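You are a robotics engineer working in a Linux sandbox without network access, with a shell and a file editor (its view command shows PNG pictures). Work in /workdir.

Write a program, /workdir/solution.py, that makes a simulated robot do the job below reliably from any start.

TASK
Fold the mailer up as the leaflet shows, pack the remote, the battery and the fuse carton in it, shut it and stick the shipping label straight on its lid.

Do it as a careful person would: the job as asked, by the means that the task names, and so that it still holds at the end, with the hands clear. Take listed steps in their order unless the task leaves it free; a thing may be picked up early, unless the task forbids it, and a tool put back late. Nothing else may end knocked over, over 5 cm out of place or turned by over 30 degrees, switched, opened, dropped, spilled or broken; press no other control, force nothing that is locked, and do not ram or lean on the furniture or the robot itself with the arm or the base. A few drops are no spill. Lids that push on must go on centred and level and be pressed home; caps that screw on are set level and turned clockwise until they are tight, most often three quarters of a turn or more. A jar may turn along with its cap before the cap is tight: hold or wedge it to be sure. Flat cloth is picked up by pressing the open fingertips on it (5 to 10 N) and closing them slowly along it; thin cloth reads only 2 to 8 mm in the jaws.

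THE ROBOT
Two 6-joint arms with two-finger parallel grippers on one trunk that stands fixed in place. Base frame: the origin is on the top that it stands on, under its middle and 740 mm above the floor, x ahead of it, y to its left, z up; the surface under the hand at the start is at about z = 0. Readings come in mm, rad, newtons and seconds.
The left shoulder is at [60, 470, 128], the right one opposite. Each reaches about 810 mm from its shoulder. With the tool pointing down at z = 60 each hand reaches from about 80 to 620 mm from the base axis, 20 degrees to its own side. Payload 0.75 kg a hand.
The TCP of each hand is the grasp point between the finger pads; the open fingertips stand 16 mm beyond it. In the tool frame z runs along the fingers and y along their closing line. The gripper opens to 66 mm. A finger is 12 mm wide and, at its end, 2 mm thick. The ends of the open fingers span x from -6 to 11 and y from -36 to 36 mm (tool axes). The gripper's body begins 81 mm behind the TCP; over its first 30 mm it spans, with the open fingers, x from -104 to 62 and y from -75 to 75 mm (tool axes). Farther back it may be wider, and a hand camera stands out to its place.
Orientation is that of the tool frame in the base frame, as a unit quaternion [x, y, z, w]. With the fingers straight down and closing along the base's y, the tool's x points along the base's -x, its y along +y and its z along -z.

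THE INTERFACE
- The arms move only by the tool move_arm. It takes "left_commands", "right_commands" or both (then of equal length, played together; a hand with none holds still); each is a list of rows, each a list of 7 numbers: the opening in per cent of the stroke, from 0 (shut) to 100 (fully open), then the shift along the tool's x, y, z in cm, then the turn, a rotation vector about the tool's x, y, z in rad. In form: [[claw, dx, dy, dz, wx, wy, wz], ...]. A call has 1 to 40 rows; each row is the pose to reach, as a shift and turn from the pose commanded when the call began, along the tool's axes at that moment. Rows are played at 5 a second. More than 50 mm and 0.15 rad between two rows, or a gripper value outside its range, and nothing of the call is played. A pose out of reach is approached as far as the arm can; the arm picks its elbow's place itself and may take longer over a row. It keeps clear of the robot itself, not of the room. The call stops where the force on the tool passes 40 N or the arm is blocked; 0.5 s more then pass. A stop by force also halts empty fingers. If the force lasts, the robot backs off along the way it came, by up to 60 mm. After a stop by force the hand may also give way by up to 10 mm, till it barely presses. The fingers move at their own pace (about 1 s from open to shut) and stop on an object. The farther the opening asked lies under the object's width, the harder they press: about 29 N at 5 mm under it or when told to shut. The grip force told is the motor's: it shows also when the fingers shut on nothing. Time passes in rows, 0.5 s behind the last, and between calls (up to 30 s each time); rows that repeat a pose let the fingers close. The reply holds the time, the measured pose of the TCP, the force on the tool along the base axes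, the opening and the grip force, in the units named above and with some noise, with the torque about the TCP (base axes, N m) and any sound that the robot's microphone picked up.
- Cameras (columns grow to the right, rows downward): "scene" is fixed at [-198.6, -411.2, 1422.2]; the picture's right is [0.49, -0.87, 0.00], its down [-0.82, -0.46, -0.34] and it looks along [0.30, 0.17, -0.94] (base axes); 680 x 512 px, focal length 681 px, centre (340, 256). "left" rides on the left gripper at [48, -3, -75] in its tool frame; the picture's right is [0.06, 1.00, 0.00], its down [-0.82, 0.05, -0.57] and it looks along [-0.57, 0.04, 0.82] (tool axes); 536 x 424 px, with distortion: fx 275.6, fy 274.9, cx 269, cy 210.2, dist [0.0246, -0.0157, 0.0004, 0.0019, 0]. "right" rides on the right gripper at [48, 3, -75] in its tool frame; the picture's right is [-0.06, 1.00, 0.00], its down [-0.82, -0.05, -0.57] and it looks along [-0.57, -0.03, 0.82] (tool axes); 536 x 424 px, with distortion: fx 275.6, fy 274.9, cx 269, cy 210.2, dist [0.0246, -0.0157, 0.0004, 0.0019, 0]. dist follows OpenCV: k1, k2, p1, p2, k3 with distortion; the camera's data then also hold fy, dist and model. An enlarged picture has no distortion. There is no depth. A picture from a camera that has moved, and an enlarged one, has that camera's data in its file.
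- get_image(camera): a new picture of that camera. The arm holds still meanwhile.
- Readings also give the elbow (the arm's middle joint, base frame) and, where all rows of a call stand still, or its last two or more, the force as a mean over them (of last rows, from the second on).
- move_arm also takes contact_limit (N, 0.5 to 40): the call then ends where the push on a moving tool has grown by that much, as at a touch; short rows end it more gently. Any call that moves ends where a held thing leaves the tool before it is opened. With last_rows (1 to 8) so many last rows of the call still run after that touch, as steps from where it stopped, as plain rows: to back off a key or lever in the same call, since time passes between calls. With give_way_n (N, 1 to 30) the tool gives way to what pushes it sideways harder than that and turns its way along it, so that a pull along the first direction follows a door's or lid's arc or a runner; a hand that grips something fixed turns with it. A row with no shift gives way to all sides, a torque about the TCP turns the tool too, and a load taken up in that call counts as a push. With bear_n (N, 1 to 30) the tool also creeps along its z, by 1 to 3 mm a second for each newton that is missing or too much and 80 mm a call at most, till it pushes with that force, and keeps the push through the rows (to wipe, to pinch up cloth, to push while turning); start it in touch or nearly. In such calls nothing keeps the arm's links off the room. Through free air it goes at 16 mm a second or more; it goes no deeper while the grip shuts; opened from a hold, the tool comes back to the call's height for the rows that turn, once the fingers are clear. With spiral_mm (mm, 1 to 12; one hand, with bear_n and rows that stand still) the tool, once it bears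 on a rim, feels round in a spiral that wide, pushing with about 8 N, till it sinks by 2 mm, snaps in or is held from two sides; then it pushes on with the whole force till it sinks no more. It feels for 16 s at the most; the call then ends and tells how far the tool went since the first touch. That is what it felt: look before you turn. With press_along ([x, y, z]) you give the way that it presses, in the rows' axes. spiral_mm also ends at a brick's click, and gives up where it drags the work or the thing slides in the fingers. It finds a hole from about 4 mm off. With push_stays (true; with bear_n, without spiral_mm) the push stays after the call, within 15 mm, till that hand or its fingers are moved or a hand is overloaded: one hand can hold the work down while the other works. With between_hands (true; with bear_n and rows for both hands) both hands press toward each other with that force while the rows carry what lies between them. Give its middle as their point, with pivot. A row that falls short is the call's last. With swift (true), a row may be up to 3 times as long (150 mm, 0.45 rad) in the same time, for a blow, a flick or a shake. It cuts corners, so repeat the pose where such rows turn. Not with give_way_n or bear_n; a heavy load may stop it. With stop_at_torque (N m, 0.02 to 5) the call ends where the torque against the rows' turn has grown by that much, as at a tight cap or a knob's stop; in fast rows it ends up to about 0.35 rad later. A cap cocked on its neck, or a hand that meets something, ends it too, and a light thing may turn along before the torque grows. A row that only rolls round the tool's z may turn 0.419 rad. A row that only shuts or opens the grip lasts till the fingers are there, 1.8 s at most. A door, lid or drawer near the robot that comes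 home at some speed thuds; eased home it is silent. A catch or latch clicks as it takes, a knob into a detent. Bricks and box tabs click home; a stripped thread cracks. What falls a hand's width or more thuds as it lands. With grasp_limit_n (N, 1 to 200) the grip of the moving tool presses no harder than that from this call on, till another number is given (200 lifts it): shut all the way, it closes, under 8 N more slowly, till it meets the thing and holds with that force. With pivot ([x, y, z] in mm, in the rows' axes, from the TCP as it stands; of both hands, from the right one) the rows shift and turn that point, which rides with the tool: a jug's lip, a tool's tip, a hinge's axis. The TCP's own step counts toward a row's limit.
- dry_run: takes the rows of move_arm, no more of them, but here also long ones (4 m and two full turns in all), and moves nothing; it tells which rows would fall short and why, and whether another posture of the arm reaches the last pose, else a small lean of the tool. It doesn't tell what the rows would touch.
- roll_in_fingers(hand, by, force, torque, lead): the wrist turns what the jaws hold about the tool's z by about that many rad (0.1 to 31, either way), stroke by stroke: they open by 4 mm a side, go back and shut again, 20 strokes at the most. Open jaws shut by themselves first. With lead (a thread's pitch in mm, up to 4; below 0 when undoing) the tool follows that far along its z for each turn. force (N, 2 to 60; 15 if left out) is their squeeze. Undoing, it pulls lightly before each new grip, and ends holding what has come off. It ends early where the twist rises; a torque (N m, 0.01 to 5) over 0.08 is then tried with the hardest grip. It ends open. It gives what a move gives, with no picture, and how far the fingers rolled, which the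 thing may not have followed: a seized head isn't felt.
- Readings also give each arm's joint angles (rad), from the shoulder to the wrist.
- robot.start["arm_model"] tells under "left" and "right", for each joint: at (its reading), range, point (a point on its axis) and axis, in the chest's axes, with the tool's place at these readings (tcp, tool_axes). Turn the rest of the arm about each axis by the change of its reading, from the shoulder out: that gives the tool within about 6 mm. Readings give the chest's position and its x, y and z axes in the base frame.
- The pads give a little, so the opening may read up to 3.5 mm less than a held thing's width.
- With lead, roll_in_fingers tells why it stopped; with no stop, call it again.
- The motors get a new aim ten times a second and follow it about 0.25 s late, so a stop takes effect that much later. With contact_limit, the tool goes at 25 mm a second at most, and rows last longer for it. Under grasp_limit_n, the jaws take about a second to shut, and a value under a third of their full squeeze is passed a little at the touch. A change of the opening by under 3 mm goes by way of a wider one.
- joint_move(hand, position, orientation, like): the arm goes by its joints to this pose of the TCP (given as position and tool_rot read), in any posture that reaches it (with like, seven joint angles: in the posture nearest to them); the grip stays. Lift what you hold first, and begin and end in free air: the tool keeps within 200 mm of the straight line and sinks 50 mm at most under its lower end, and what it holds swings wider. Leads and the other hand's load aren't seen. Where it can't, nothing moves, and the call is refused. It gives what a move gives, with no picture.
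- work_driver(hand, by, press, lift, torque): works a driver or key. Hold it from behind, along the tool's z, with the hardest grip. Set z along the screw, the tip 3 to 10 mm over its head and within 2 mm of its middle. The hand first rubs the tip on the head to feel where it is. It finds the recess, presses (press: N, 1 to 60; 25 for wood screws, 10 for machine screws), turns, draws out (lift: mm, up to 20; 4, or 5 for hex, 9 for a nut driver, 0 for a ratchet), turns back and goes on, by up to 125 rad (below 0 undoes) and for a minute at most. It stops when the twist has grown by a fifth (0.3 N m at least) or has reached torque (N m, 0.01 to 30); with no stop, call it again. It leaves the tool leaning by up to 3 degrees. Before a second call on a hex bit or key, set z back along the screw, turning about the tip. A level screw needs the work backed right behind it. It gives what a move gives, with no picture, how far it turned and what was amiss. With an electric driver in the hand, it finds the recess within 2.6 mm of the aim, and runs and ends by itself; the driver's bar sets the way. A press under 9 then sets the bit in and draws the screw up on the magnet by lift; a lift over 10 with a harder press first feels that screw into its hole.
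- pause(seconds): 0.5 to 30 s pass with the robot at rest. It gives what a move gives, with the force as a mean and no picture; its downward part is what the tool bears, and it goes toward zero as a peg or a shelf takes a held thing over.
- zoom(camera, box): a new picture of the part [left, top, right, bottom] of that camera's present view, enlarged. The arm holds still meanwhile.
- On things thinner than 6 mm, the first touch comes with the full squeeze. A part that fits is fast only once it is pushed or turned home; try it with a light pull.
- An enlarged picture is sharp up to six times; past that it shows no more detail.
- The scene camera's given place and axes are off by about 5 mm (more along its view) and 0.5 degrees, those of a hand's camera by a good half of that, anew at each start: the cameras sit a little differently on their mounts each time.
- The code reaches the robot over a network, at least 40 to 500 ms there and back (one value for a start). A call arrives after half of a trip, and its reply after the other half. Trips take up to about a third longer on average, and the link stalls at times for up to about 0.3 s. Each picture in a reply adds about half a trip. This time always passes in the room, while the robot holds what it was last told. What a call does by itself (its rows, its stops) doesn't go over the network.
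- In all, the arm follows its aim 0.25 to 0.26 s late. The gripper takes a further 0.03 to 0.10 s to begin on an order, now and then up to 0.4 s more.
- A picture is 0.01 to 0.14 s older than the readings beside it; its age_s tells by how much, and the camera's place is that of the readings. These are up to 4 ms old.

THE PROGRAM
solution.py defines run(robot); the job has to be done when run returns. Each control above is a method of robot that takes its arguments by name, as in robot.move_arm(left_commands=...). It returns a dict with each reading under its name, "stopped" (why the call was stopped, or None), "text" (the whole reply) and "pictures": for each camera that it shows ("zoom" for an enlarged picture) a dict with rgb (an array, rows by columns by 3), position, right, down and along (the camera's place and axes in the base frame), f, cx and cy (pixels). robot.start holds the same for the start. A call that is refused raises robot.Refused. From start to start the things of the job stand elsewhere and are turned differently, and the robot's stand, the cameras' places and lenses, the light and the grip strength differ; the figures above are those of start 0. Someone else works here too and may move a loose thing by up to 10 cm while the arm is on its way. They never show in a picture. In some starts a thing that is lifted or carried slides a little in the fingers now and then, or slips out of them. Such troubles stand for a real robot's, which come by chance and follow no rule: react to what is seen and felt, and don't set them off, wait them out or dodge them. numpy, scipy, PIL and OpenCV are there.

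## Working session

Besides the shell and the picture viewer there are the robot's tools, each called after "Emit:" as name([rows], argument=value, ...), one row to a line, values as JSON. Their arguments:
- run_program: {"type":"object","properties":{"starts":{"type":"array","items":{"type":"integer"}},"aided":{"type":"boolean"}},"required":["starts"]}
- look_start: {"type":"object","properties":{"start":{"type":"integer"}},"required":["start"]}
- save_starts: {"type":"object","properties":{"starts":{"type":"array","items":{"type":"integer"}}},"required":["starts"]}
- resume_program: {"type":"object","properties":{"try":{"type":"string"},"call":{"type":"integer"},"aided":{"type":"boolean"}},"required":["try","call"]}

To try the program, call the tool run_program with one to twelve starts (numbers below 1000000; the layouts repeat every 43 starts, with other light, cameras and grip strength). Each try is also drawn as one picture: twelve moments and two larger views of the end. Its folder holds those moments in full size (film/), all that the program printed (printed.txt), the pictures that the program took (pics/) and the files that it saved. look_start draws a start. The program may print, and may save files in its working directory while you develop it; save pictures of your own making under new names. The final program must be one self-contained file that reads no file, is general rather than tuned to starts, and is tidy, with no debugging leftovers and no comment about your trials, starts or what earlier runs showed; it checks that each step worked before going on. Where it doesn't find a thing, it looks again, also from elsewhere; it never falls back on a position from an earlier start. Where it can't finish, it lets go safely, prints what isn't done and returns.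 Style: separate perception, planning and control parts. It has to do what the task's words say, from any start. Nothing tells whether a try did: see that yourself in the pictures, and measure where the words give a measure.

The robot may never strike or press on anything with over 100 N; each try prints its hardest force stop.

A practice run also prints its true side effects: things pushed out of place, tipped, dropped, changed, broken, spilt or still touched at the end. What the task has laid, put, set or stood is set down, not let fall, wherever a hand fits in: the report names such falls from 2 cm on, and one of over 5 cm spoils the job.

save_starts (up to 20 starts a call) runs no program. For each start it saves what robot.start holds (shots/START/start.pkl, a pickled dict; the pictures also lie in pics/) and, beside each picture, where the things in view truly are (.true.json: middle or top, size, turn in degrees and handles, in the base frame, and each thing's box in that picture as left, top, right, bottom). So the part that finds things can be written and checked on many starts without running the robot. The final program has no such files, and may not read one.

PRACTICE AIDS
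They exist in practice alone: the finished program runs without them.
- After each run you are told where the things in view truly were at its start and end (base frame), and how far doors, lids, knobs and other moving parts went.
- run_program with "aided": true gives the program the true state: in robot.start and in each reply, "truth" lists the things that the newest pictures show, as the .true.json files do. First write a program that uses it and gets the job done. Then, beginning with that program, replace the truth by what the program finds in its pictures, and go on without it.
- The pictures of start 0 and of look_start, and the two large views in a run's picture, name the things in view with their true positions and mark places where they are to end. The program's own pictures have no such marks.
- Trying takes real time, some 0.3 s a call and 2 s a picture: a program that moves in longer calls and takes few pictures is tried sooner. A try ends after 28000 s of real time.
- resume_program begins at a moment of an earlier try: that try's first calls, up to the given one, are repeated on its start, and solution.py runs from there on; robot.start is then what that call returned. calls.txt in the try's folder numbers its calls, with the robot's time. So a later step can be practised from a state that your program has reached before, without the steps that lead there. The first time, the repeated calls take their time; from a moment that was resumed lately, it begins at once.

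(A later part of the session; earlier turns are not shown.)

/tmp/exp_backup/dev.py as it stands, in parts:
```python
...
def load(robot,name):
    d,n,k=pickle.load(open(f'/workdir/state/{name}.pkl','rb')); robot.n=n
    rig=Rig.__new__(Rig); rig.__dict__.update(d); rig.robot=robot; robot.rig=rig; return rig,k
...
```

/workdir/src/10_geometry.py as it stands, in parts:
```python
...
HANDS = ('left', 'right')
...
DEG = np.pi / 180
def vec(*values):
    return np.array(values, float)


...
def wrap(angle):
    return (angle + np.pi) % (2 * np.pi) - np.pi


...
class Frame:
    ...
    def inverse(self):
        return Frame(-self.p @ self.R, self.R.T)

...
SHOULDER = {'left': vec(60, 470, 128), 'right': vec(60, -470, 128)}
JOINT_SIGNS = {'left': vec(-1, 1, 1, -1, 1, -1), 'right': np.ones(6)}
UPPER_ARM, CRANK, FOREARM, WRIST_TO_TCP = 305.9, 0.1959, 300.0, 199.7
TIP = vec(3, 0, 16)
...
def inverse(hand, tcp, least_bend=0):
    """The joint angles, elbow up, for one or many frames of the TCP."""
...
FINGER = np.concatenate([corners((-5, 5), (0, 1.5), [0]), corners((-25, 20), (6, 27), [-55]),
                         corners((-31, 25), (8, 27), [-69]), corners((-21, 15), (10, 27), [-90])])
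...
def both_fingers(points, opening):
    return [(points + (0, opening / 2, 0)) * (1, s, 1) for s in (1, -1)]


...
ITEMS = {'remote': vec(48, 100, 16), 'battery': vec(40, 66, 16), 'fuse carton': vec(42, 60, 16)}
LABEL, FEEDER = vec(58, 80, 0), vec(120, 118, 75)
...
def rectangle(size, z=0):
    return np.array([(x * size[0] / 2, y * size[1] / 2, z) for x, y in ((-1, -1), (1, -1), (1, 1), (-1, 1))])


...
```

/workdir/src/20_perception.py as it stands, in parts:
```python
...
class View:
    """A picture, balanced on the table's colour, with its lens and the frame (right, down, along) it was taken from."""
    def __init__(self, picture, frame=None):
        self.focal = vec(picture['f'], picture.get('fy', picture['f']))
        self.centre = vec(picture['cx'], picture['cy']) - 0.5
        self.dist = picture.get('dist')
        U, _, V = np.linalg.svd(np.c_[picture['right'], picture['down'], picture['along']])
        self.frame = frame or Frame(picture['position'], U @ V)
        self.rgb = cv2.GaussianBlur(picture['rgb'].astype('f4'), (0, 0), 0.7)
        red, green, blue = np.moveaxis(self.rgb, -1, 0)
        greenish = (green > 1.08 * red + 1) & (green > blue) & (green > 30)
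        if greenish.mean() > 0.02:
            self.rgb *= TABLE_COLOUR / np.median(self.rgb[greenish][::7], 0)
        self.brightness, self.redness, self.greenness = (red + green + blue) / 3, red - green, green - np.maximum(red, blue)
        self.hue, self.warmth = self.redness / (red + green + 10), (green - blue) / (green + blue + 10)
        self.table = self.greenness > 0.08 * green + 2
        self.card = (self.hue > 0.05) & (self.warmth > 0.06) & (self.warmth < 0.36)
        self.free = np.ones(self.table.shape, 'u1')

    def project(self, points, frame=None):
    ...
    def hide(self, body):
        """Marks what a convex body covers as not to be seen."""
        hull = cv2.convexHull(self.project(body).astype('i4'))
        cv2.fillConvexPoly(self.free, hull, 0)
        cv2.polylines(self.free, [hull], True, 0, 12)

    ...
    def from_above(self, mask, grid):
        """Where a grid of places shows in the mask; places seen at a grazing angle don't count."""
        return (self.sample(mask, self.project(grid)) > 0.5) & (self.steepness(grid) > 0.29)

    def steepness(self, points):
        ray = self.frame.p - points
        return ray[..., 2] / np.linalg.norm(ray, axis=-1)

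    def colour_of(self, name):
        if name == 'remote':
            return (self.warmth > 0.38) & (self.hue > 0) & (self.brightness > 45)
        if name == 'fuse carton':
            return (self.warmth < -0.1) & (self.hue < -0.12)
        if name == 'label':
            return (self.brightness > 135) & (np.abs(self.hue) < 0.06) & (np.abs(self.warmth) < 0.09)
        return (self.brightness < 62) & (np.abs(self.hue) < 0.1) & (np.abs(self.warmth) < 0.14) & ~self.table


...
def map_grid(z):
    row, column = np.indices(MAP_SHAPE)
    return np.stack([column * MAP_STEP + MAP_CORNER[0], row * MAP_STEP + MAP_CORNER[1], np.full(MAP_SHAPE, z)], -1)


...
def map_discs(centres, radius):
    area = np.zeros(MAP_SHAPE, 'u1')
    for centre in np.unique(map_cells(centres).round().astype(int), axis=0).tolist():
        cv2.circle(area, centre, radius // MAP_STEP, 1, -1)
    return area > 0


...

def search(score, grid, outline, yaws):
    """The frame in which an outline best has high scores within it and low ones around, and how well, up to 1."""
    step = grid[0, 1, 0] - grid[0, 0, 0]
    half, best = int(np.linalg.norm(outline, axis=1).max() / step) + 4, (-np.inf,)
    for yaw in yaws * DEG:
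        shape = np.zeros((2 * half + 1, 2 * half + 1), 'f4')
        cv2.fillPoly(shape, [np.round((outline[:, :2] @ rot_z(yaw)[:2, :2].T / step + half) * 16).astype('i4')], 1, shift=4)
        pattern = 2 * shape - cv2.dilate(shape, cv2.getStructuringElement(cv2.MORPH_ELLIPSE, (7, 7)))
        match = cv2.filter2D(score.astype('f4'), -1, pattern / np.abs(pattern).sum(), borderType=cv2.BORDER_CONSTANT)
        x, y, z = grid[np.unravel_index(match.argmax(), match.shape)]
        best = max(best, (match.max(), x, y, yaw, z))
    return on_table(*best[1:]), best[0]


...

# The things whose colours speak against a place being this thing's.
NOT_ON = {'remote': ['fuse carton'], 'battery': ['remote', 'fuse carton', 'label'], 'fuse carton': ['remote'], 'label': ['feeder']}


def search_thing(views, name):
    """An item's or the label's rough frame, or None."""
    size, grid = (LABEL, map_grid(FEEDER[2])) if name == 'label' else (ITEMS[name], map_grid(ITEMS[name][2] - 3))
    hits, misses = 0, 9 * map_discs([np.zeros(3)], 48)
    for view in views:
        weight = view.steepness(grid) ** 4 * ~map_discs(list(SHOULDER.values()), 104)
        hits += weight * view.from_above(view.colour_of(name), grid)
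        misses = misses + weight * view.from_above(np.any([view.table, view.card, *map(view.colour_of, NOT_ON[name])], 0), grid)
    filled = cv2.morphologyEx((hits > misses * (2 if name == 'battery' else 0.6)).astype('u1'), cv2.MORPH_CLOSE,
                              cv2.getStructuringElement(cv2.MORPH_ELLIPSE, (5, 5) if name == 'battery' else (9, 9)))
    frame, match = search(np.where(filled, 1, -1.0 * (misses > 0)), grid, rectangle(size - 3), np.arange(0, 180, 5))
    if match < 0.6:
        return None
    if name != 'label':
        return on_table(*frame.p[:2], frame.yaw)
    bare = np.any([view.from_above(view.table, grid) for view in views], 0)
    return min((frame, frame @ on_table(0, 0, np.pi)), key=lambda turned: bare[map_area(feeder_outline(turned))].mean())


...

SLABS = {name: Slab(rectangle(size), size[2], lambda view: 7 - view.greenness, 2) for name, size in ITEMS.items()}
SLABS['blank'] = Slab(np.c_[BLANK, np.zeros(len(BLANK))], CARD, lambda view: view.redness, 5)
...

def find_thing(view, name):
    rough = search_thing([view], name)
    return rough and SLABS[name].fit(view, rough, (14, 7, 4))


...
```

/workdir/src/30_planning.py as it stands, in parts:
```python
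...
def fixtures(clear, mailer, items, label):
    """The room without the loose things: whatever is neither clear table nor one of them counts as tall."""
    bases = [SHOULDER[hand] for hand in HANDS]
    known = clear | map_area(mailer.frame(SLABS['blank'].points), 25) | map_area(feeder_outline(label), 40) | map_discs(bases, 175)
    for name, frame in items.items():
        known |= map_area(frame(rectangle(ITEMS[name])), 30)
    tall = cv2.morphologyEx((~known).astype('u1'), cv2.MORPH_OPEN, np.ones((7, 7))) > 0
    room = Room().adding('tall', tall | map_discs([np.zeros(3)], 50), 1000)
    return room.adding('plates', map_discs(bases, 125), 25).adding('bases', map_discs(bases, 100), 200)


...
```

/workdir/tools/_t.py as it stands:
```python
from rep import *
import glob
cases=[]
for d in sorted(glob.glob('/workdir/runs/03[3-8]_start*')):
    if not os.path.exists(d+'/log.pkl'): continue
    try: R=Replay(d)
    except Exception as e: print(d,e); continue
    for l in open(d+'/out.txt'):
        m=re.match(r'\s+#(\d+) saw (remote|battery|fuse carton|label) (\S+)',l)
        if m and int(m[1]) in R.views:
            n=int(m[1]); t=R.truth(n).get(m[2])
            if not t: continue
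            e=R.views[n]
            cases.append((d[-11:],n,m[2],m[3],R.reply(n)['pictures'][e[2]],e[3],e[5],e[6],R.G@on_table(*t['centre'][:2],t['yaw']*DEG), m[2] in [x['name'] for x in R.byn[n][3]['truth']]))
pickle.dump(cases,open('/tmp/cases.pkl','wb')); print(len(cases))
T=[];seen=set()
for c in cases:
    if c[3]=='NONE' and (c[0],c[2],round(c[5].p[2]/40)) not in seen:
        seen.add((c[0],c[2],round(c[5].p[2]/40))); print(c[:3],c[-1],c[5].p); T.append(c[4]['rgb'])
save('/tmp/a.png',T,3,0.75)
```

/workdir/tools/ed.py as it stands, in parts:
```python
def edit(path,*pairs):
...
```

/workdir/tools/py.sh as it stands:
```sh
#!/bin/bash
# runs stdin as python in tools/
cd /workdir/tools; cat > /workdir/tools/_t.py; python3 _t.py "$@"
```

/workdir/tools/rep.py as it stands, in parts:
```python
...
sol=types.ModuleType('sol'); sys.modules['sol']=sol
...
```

View /tmp/a.png

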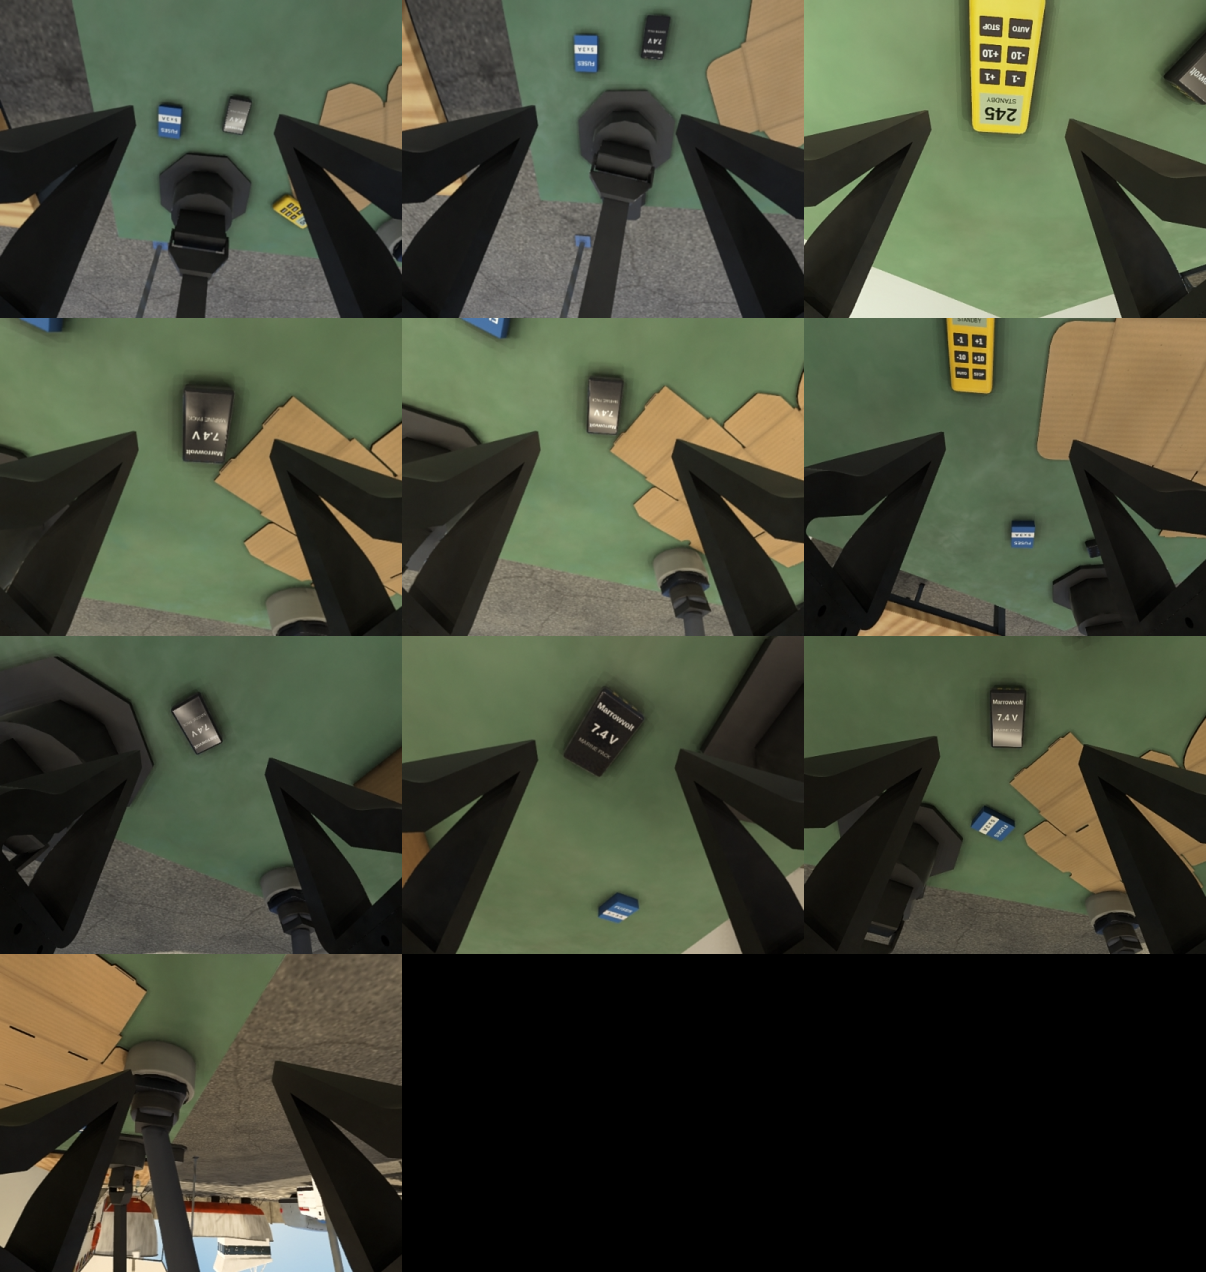

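```bash
cd /workdir && cat tools/surv.py | head -30; tools/py.sh <<'E'
from ed import edit
edit('/workdir/src/20_perception.py',
("""        return (self.brightness < 62) & (np.abs(self.hue) < 0.1) & (np.abs(self.warmth) < 0.14) & ~self.table
""","""        grey = (np.abs(self.hue) < np.where(self.brightness < 62, 0.1, 0.06)) & (np.abs(self.warmth) < 0.14) & ~self.table
        return grey & (self.brightness < 62) if name == 'feeder' else grey
"""),
('''def search(score, grid, outline, yaws):
''','''def search(score, grid, outline, yaws, handicap=0):
'''),
("borderType=cv2.BORDER_CONSTANT)\n","borderType=cv2.BORDER_CONSTANT) - handicap\n"),
("# The things whose colours speak","    if match < 0.6:",'''# The things whose colours speak against a place being this thing's.
NOT_ON = {'remote': ['fuse carton'], 'battery': ['remote', 'fuse carton'], 'fuse carton': ['remote'], 'label': ['feeder']}


def search_thing(views, name, near=None, not_at=()):
    """An item's or the label's rough frame, or None. Places near the given one are preferred."""
    size, grid = (LABEL, map_grid(FEEDER[2])) if name == 'label' else (ITEMS[name], map_grid(ITEMS[name][2] - 3))
    hits = misses = 0
    for view in views:
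        weight, own = view.steepness(grid) ** 4 * ~map_discs(BASES, 104) * ~map_discs([MAST], 48), view.colour_of(name)
        hits += weight * view.from_above(own, grid)
        misses += weight * view.from_above(np.any([view.table, view.card, *map(view.colour_of, NOT_ON[name])], 0) & ~own, grid)
    filled = cv2.morphologyEx((hits > misses * (1.5 if name == 'battery' else 0.6)).astype('u1'), cv2.MORPH_CLOSE,
                              cv2.getStructuringElement(cv2.MORPH_ELLIPSE, (3, 3) if name == 'battery' else (9, 9)))
    handicap = 1.0 * (map_discs(BASES, 115) | map_discs([MAST], 68) | map_discs([MAST, *not_at], 30))
    if near is not None:
        handicap += np.clip(np.linalg.norm((grid - near)[..., :2], axis=-1) - 110, 0, 100) / 1000
    frame, match = search(np.where(filled, 1, -1.0 * (misses > 0)), grid, rectangle(size - 3), np.arange(0, 180, 5), handicap)
'''),
("""def find_thing(view, name):
    rough = search_thing([view], name)""","""def find_thing(view, name, near):
    rough = search_thing([view], name, near)"""))
edit('/workdir/src/10_geometry.py',("JOINT_SIGNS = {'left': vec(-1, 1, 1, -1, 1, -1), 'right': np.ones(6)}\n","BASES, MAST = list(SHOULDER.values()), np.zeros(3)\n"))
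edit('/workdir/src/30_planning.py',("    bases = [SHOULDER[hand] for hand in HANDS]\n",""),("map_discs(bases, 175)","map_discs(BASES, 175)"),("map_discs([np.zeros(3)], 50)","map_discs([MAST], 50)"),("map_discs(bases, 125)","map_discs(BASES, 125)"),("map_discs(bases, 100)","map_discs(BASES, 100)"))
E
grep -n "match < 0.6" -B3 -A2 src/20_perception.py; grep -n JOINT_SIGNS src/* exp/dev2.py tools/*.py | head -3; cat tools/ed.py
cat > tools/cases.py <<'E'
from rep import *
M=[]; os_=sol.search
def s2(*a): r=os_(*a); M.append(r[1]); return r
sol.search=s2
E={}
for d,n,name,was,pic,frame,mount,width,T,vis in pickle.load(open('/tmp/cases.pkl','rb')):
    v=View(pic,frame)
    for f in both_fingers(FINGER,width): v.hide((frame@mount.inverse())(f))
    F=find_thing(v,name,T.p)
    if F is None: print(d,n,name,'NONE',was,round(M[-1],2),v.project(T.p)); continue
    D=T.inverse()@F; e=(*D.p[:2],wrap(2*D.yaw)/2/DEG,M[-1]); E.setdefault(name,[]).append(e)
    if np.abs(e[:3]).max()>3.5: print(d,n,name,was,np.round(e,2))
for k,v in E.items(): print(k,len(v),np.median(np.abs(v),0),np.sort(np.array(v)[:,3]*100)[:6])
E
cd tools; python3 cases.py
```

```text
from rep import *
tiles=[]
for d in sys.argv[1:]:
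    r=Replay(d); job=Job(r); keep=[]; os_=Job.search
    job.search=lambda n,v:(keep.append(v),os_(job,n,v))[1]; t=time.time()
    try: job.survey()
    except AssertionError: print(d,'needs more views',len(keep)); continue
    print(d.split('/')[-1],*(n[:3]+fpose(r.err(n,F,17)) for n,F in {**job.items,'label':job.label}.items()),f'{time.time()-t:.0f}s')
    g=map_grid(8); S=np.array([[v.sample(v.rgb[...,c],v.project(g)) for c in range(3)] for v in keep[0]])
    import warnings; warnings.simplefilter('ignore'); im=np.nan_to_num(np.moveaxis(np.nanmedian(S,0),0,-1))*1.3
    for n,(h,D) in job.room.things.items(): im[abs(D-2)<3]=(255,0,0) if n=='tall' else (255,255,255)
    tiles.append(im.transpose(1,0,2)[::-1,::-1])
save('/tmp/a.png',tiles,4)
128-    filled = cv2.morphologyEx((hits > misses * (2 if name == 'battery' else 0.6)).astype('u1'), cv2.MORPH_CLOSE,
129-                              cv2.getStructuringElement(cv2.MORPH_ELLIPSE, (5, 5) if name == 'battery' else (9, 9)))
130-    frame, match = search(np.where(filled, 1, -1.0 * (misses > 0)), grid, rectangle(size - 3), np.arange(0, 180, 5))
131:    if match < 0.6:
132-        return None
133-    if name != 'label':
src/10_geometry.py:95:JOINT_SIGNS = {'left': vec(-1, 1, 1, -1, 1, -1), 'right': np.ones(6)}
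tools/_t.py:33:edit('/workdir/src/10_geometry.py',("JOINT_SIGNS = {'left': vec(-1, 1, 1, -1, 1, -1), 'right': np.ones(6)}\n","BASES, MAST = list(SHOULDER.values()), np.zeros(3)\n"))
def edit(path,*pairs):
    path='/workdir/'+path; s=open(path).read()
    for p in pairs:
        if len(p)==2:
            assert s.count(p[0])==1,(s.count(p[0]),p[0][:80]); s=s.replace(*p)
        else:
            a=s.index(p[0]); b=s.index(p[1],a) if p[1] else len(s); s=s[:a]+p[2]+s[b:]
    open(path,'w').write(s)Traceback (most recent call last):
  File "/workdir/tools/_t.py", line 2, in <module>
    edit('/workdir/src/20_perception.py',
    ~~~~^^^^^^^^^^^^^^^^^^^^^^^^^^^^^^^^^
    ("""        return (self.brightness < 62) & (np.abs(self.hue) < 0.1) & (np.abs(self.warmth) < 0.14) & ~self.table
    ^^^^^^^^^^^^^^^^^^^^^^^^^^^^^^^^^^^^^^^^^^^^^^^^^^^^^^^^^^^^^^^^^^^^^^^^^^^^^^^^^^^^^^^^^^^^^^^^^^^^^^^^^^^^^^^^^
    ...<27 lines>...
        rough = search_thing([view], name)""","""def find_thing(view, name, near):
        ^^^^^^^^^^^^^^^^^^^^^^^^^^^^^^^^^^^^^^^^^^^^^^^^^^^^^^^^^^^^^^^^^^^^^^^^^^
        rough = search_thing([view], name, near)"""))
        ^^^^^^^^^^^^^^^^^^^^^^^^^^^^^^^^^^^^^^^^^^^^^
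  File "/workdir/tools/ed.py", line 2, in edit
    path='/workdir/'+path; s=open(path).read()
                             ~~~~^^^^^^
FileNotFoundError: [Errno 2] No such file or directory: '/workdir//workdir/src/20_perception.py'
Traceback (most recent call last):
  File "/workdir/tools/cases.py", line 9, in <module>
    F=find_thing(v,name,T.p)
TypeError: find_thing() takes 2 positional arguments but 3 were given
```

```bash
cd /workdir/tools && sed -i "s#path='/workdir/'+path;#path=path if path[0]=='/' else '/workdir/'+path;#" ed.py && cp _t.py _u.py && python3 _u.py && python3 cases.py && sed -i 's/^    g=map_grid(8).*/    continue\n&/; s/^save.*//' surv.py && (python3 surv.py 038_start53 038_start90 038_start60 038_start82 & python3 surv.py 038_start55 038_start57 034_start39 036_start47; wait); ls ../runs | tr '\n' ' ' | tail -c 600
```

```text
/033_start0 22 remote err(-0,-4,0.5) [-0.1 -3.7  0.5  0.8]
033_start39 23 remote err(-2,-4,0.6) [-1.6 -3.7  0.6  0.8]
/033_start5 22 battery err(-2,-4,-0.1) [-1.8 -3.7 -0.3  0.9]
034_start39 23 remote err(-1,-4,0.6) [-1.5 -4.   0.6  0.8]
034_start39 113 remote NONE NONE 0.42 [391.  278.9]
034_start39 120 remote NONE NONE 0.19 [410.1 241.5]
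034_start39 127 remote NONE NONE 0.16 [429.1 200.8]
034_start39 134 remote NONE NONE 0.4 [460.5 166.1]
034_start39 141 remote NONE NONE 0.43 [464.1 165.7]
034_start39 148 remote NONE NONE 0.41 [465.  166.6]
036_start46 22 remote err(-1,-6,-0.1) [ 0.5 -4.5 -0.2  0.8]
036_start47 22 remote NONE NONE 0.72 [265.3  95.1]
036_start47 26 remote NONE NONE 0.74 [262.9  97.8]
036_start47 30 remote NONE NONE 0.73 [265.7  98.5]
036_start47 34 remote NONE NONE 0.75 [266.1  98.6]
036_start49 22 remote err(-1,-5,1.0) [-1.  -4.9  1.   0.8]
037_start90 22 remote err(2,-5,-0.1) [ 1.7 -4.6 -0.2  0.9]
037_start90 33 battery err(2,-4,0.3) [ 1.2 -3.8  0.2  0.9]
037_start90 35 battery err(2,-5,0.1) [ 1.2 -4.1 -0.   0.9]
038_start53 36 battery NONE NONE 0.91 [275.2 140.7]
038_start53 40 battery NONE NONE 0.91 [273.8 141.5]
038_start53 44 battery NONE NONE 0.89 [273.6 139.9]
038_start53 46 battery NONE NONE 0.91 [269.  116.1]
038_start53 54 battery NONE NONE 0.9 [273.1 143.5]
038_start53 62 battery NONE NONE 0.9 [267.5 108.8]
038_start55 29 remote NONE NONE 0.59 [224.4  30.7]
038_start60 272 battery NONE NONE 0.94 [267.6 129.8]
038_start60 276 battery NONE NONE 0.94 [269.7 127.5]
038_start60 280 battery NONE NONE 0.94 [269.7 127.2]
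038_start60 284 battery NONE NONE 0.94 [267.5 128. ]
038_start60 288 battery NONE NONE 0.94 [267.5 128.6]
038_start90 20 remote err(2,-4,0.0) [ 1.7 -4.1  0.   0.9]
038_start90 22 remote err(2,-5,-0.1) [ 1.8 -5.  -0.1  0.9]
038_start90 39 battery NONE NONE 0.29 [ 23.1 220.3]
038_start90 45 battery NONE NONE 0.29 [ 22.5 218.7]
038_start90 51 battery NONE NONE 0.29 [ 23.1 219.8]
038_start90 57 battery NONE NONE 0.31 [ 22.6 220.7]
038_start90 63 battery NONE NONE 0.3 [ 23.3 221. ]
038_start90 69 battery NONE NONE 0.29 [ 23.3 220.7]
038_start90 75 battery NONE NONE 0.29 [ 23.3 220.4]
038_start90 81 battery NONE NONE 0.31 [ 23.1 220.7]
038_start90 87 battery NONE NONE 0.3 [ 21.9 220.8]
038_start90 93 battery NONE NONE 0.3 [ 20.7 219.3]
remote 71 [0.8 1.8 0.3 0.9] [67.9 70.7 76.1 76.8 77.8 78.8]
fuse carton 20 [0.7 0.9 0.3 0.9] [84.9 85.2 85.3 86.8 86.9 87.2]
battery 41 [0.9 1.3 0.3 0.9] [86.5 88.6 88.8 88.9 89.  89. ]
038_start55 rem(4,-1,0.1) bat(-2,1,-0.9) fus(-0,-1,-2.9) lab(0,2,-1.9) 10s
038_start57 rem(1,-1,-1.0) bat(-2,2,-6.0) fus(0,2,-3.0) lab(1,-1,-1.0) 8s
034_start39 rem(-4,-1,2.6) bat(-1,1,0.6) fus(-7,0,-27.4) lab(0,3,-7.4) 10s
036_start47 rem(-1,-2,2.1) bat(3,-1,-1.9) fus(-2,3,1.1) lab(1,0,-2.9) 7s
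038_start53 rem(-4,-3,2.7) bat(-4,2,-2.3) fus(-1,2,-5.3) lab(-0,-0,-0.3) 11s
038_start90 rem(-0,-3,2.1) bat(1,-1,-1.9) fus(-1,0,1.1) lab(-2,0,-2.9) 8s
038_start60 rem(0,3,0.4) bat(-1,2,-1.6) fus(-1,1,1.4) lab(1,2,2.4) 10s
038_start82 rem(-0,-2,2.8) bat(0,-2,0.8) fus(-7,2,-7.2) lab(0,3,-7.2) 7s
tart108 020_start22 020_start65 021_start65 022_start65 023_start65 024_start65 025_start65 026_start108 026_start22 026_start65 027_start65 028_start65 029_start65 030_start65 031_start65 032_start0 032_start13 032_start2 032_start22 032_start37 032_start39 032_start5 032_start7 033_start0 033_start13 033_start15 033_start2 033_start22 033_start39 033_start5 033_start7 034_start39 034_start56 034_start58 034_start65 035_start0 036_start46 036_start47 036_start49 036_start51 037_start52 037_start53 037_start55 037_start90 038_start53 038_start55 038_start57 038_start60 038_start82 038_start90 
```

```bash
cd /workdir && tools/py.sh <<'E'
from rep import *
for d,n,name,was,pic,frame,mount,width,T,vis in pickle.load(open('/tmp/cases.pkl','rb')):
    if (d[-2:],n) in(('53',36),('60',272)):
        v=View(pic,frame); x,y=v.project(T((0,0,16))).astype(int)
        print(v.rgb[y-8,x+24:x+64:2].T.round().astype(int)); print(v.greenness[y-8,x+24:x+64:2].round().astype(int))
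E
```

```text
[[135 131  82  38  35  35  39  42  44  46  50  52  57  58  61  62  62  63  63  63]
 [130 127  80  37  39  42  47  49  53  55  61  64  69  71  75  77  77  78  79  79]
 [120 118  73  33  31  31  35  37  40  42  46  48  52  54  57  58  58  60  60  59]]
[-6 -4 -3 -1  4  7  8  8  8  9 11 12 12 13 15 15 15 16 16 16]
[[27 27 26 27 28 27 26 26 31 36 34 38 42 45 48 49 53 54 54 57]
 [27 27 26 26 27 26 26 26 32 41 41 48 52 56 61 63 68 69 70 74]
 [26 26 24 26 27 26 25 24 28 34 32 37 40 44 47 48 52 53 53 57]]
[ 0  0  0 -1 -1  0  0  0  2  6  7  9 11 11 13 14 15 15 16 17]
```

```bash
cd /workdir && grep -n greenness src/*; tools/py.sh <<'E'
from ed import edit
edit('src/20_perception.py',
("""        self.brightness, self.redness, self.greenness = (red + green + blue) / 3, red - green, green - np.maximum(red, blue)
""","""        self.brightness, self.redness = (red + green + blue) / 3, red - green
        self.greenness = (green - np.maximum(red, blue)) / (green + 25)
"""),
("self.greenness > 0.08 * green + 2","self.greenness > 0.08"),("7 - view.greenness","9 - 160 * view.greenness"))
E
cd tools; python3 cases.py | grep -v -E '034_start39|038_start90 .. battery NONE'
```

```text
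src/20_perception.py:22:        self.brightness, self.redness, self.greenness = (red + green + blue) / 3, red - green, green - np.maximum(red, blue)
src/20_perception.py:24:        self.table = self.greenness > 0.08 * green + 2
src/20_perception.py:196:SLABS = {name: Slab(rectangle(size), size[2], lambda view: 7 - view.greenness, 2) for name, size in ITEMS.items()}
036_start46 22 remote err(-1,-6,-0.1) [ 0.5 -3.9  0.4  0.8]
036_start49 22 remote err(-1,-5,1.0) [-0.8 -4.3  0.7  0.8]
037_start53 32 remote err(1,-2,-0.7) [ 3.6 -1.4 -0.1  0.9]
038_start55 29 remote NONE NONE 0.59 [224.4  30.7]
remote 75 [0.7 1.2 0.2 0.9] [67.9 70.7 72.1 73.  74.1 75.1]
fuse carton 20 [0.7 0.7 0.2 0.9] [84.9 85.2 85.3 86.8 86.9 87.2]
battery 52 [0.7 0.7 0.8 0.9] [86.5 88.6 88.8 88.9 89.  89. ]
```

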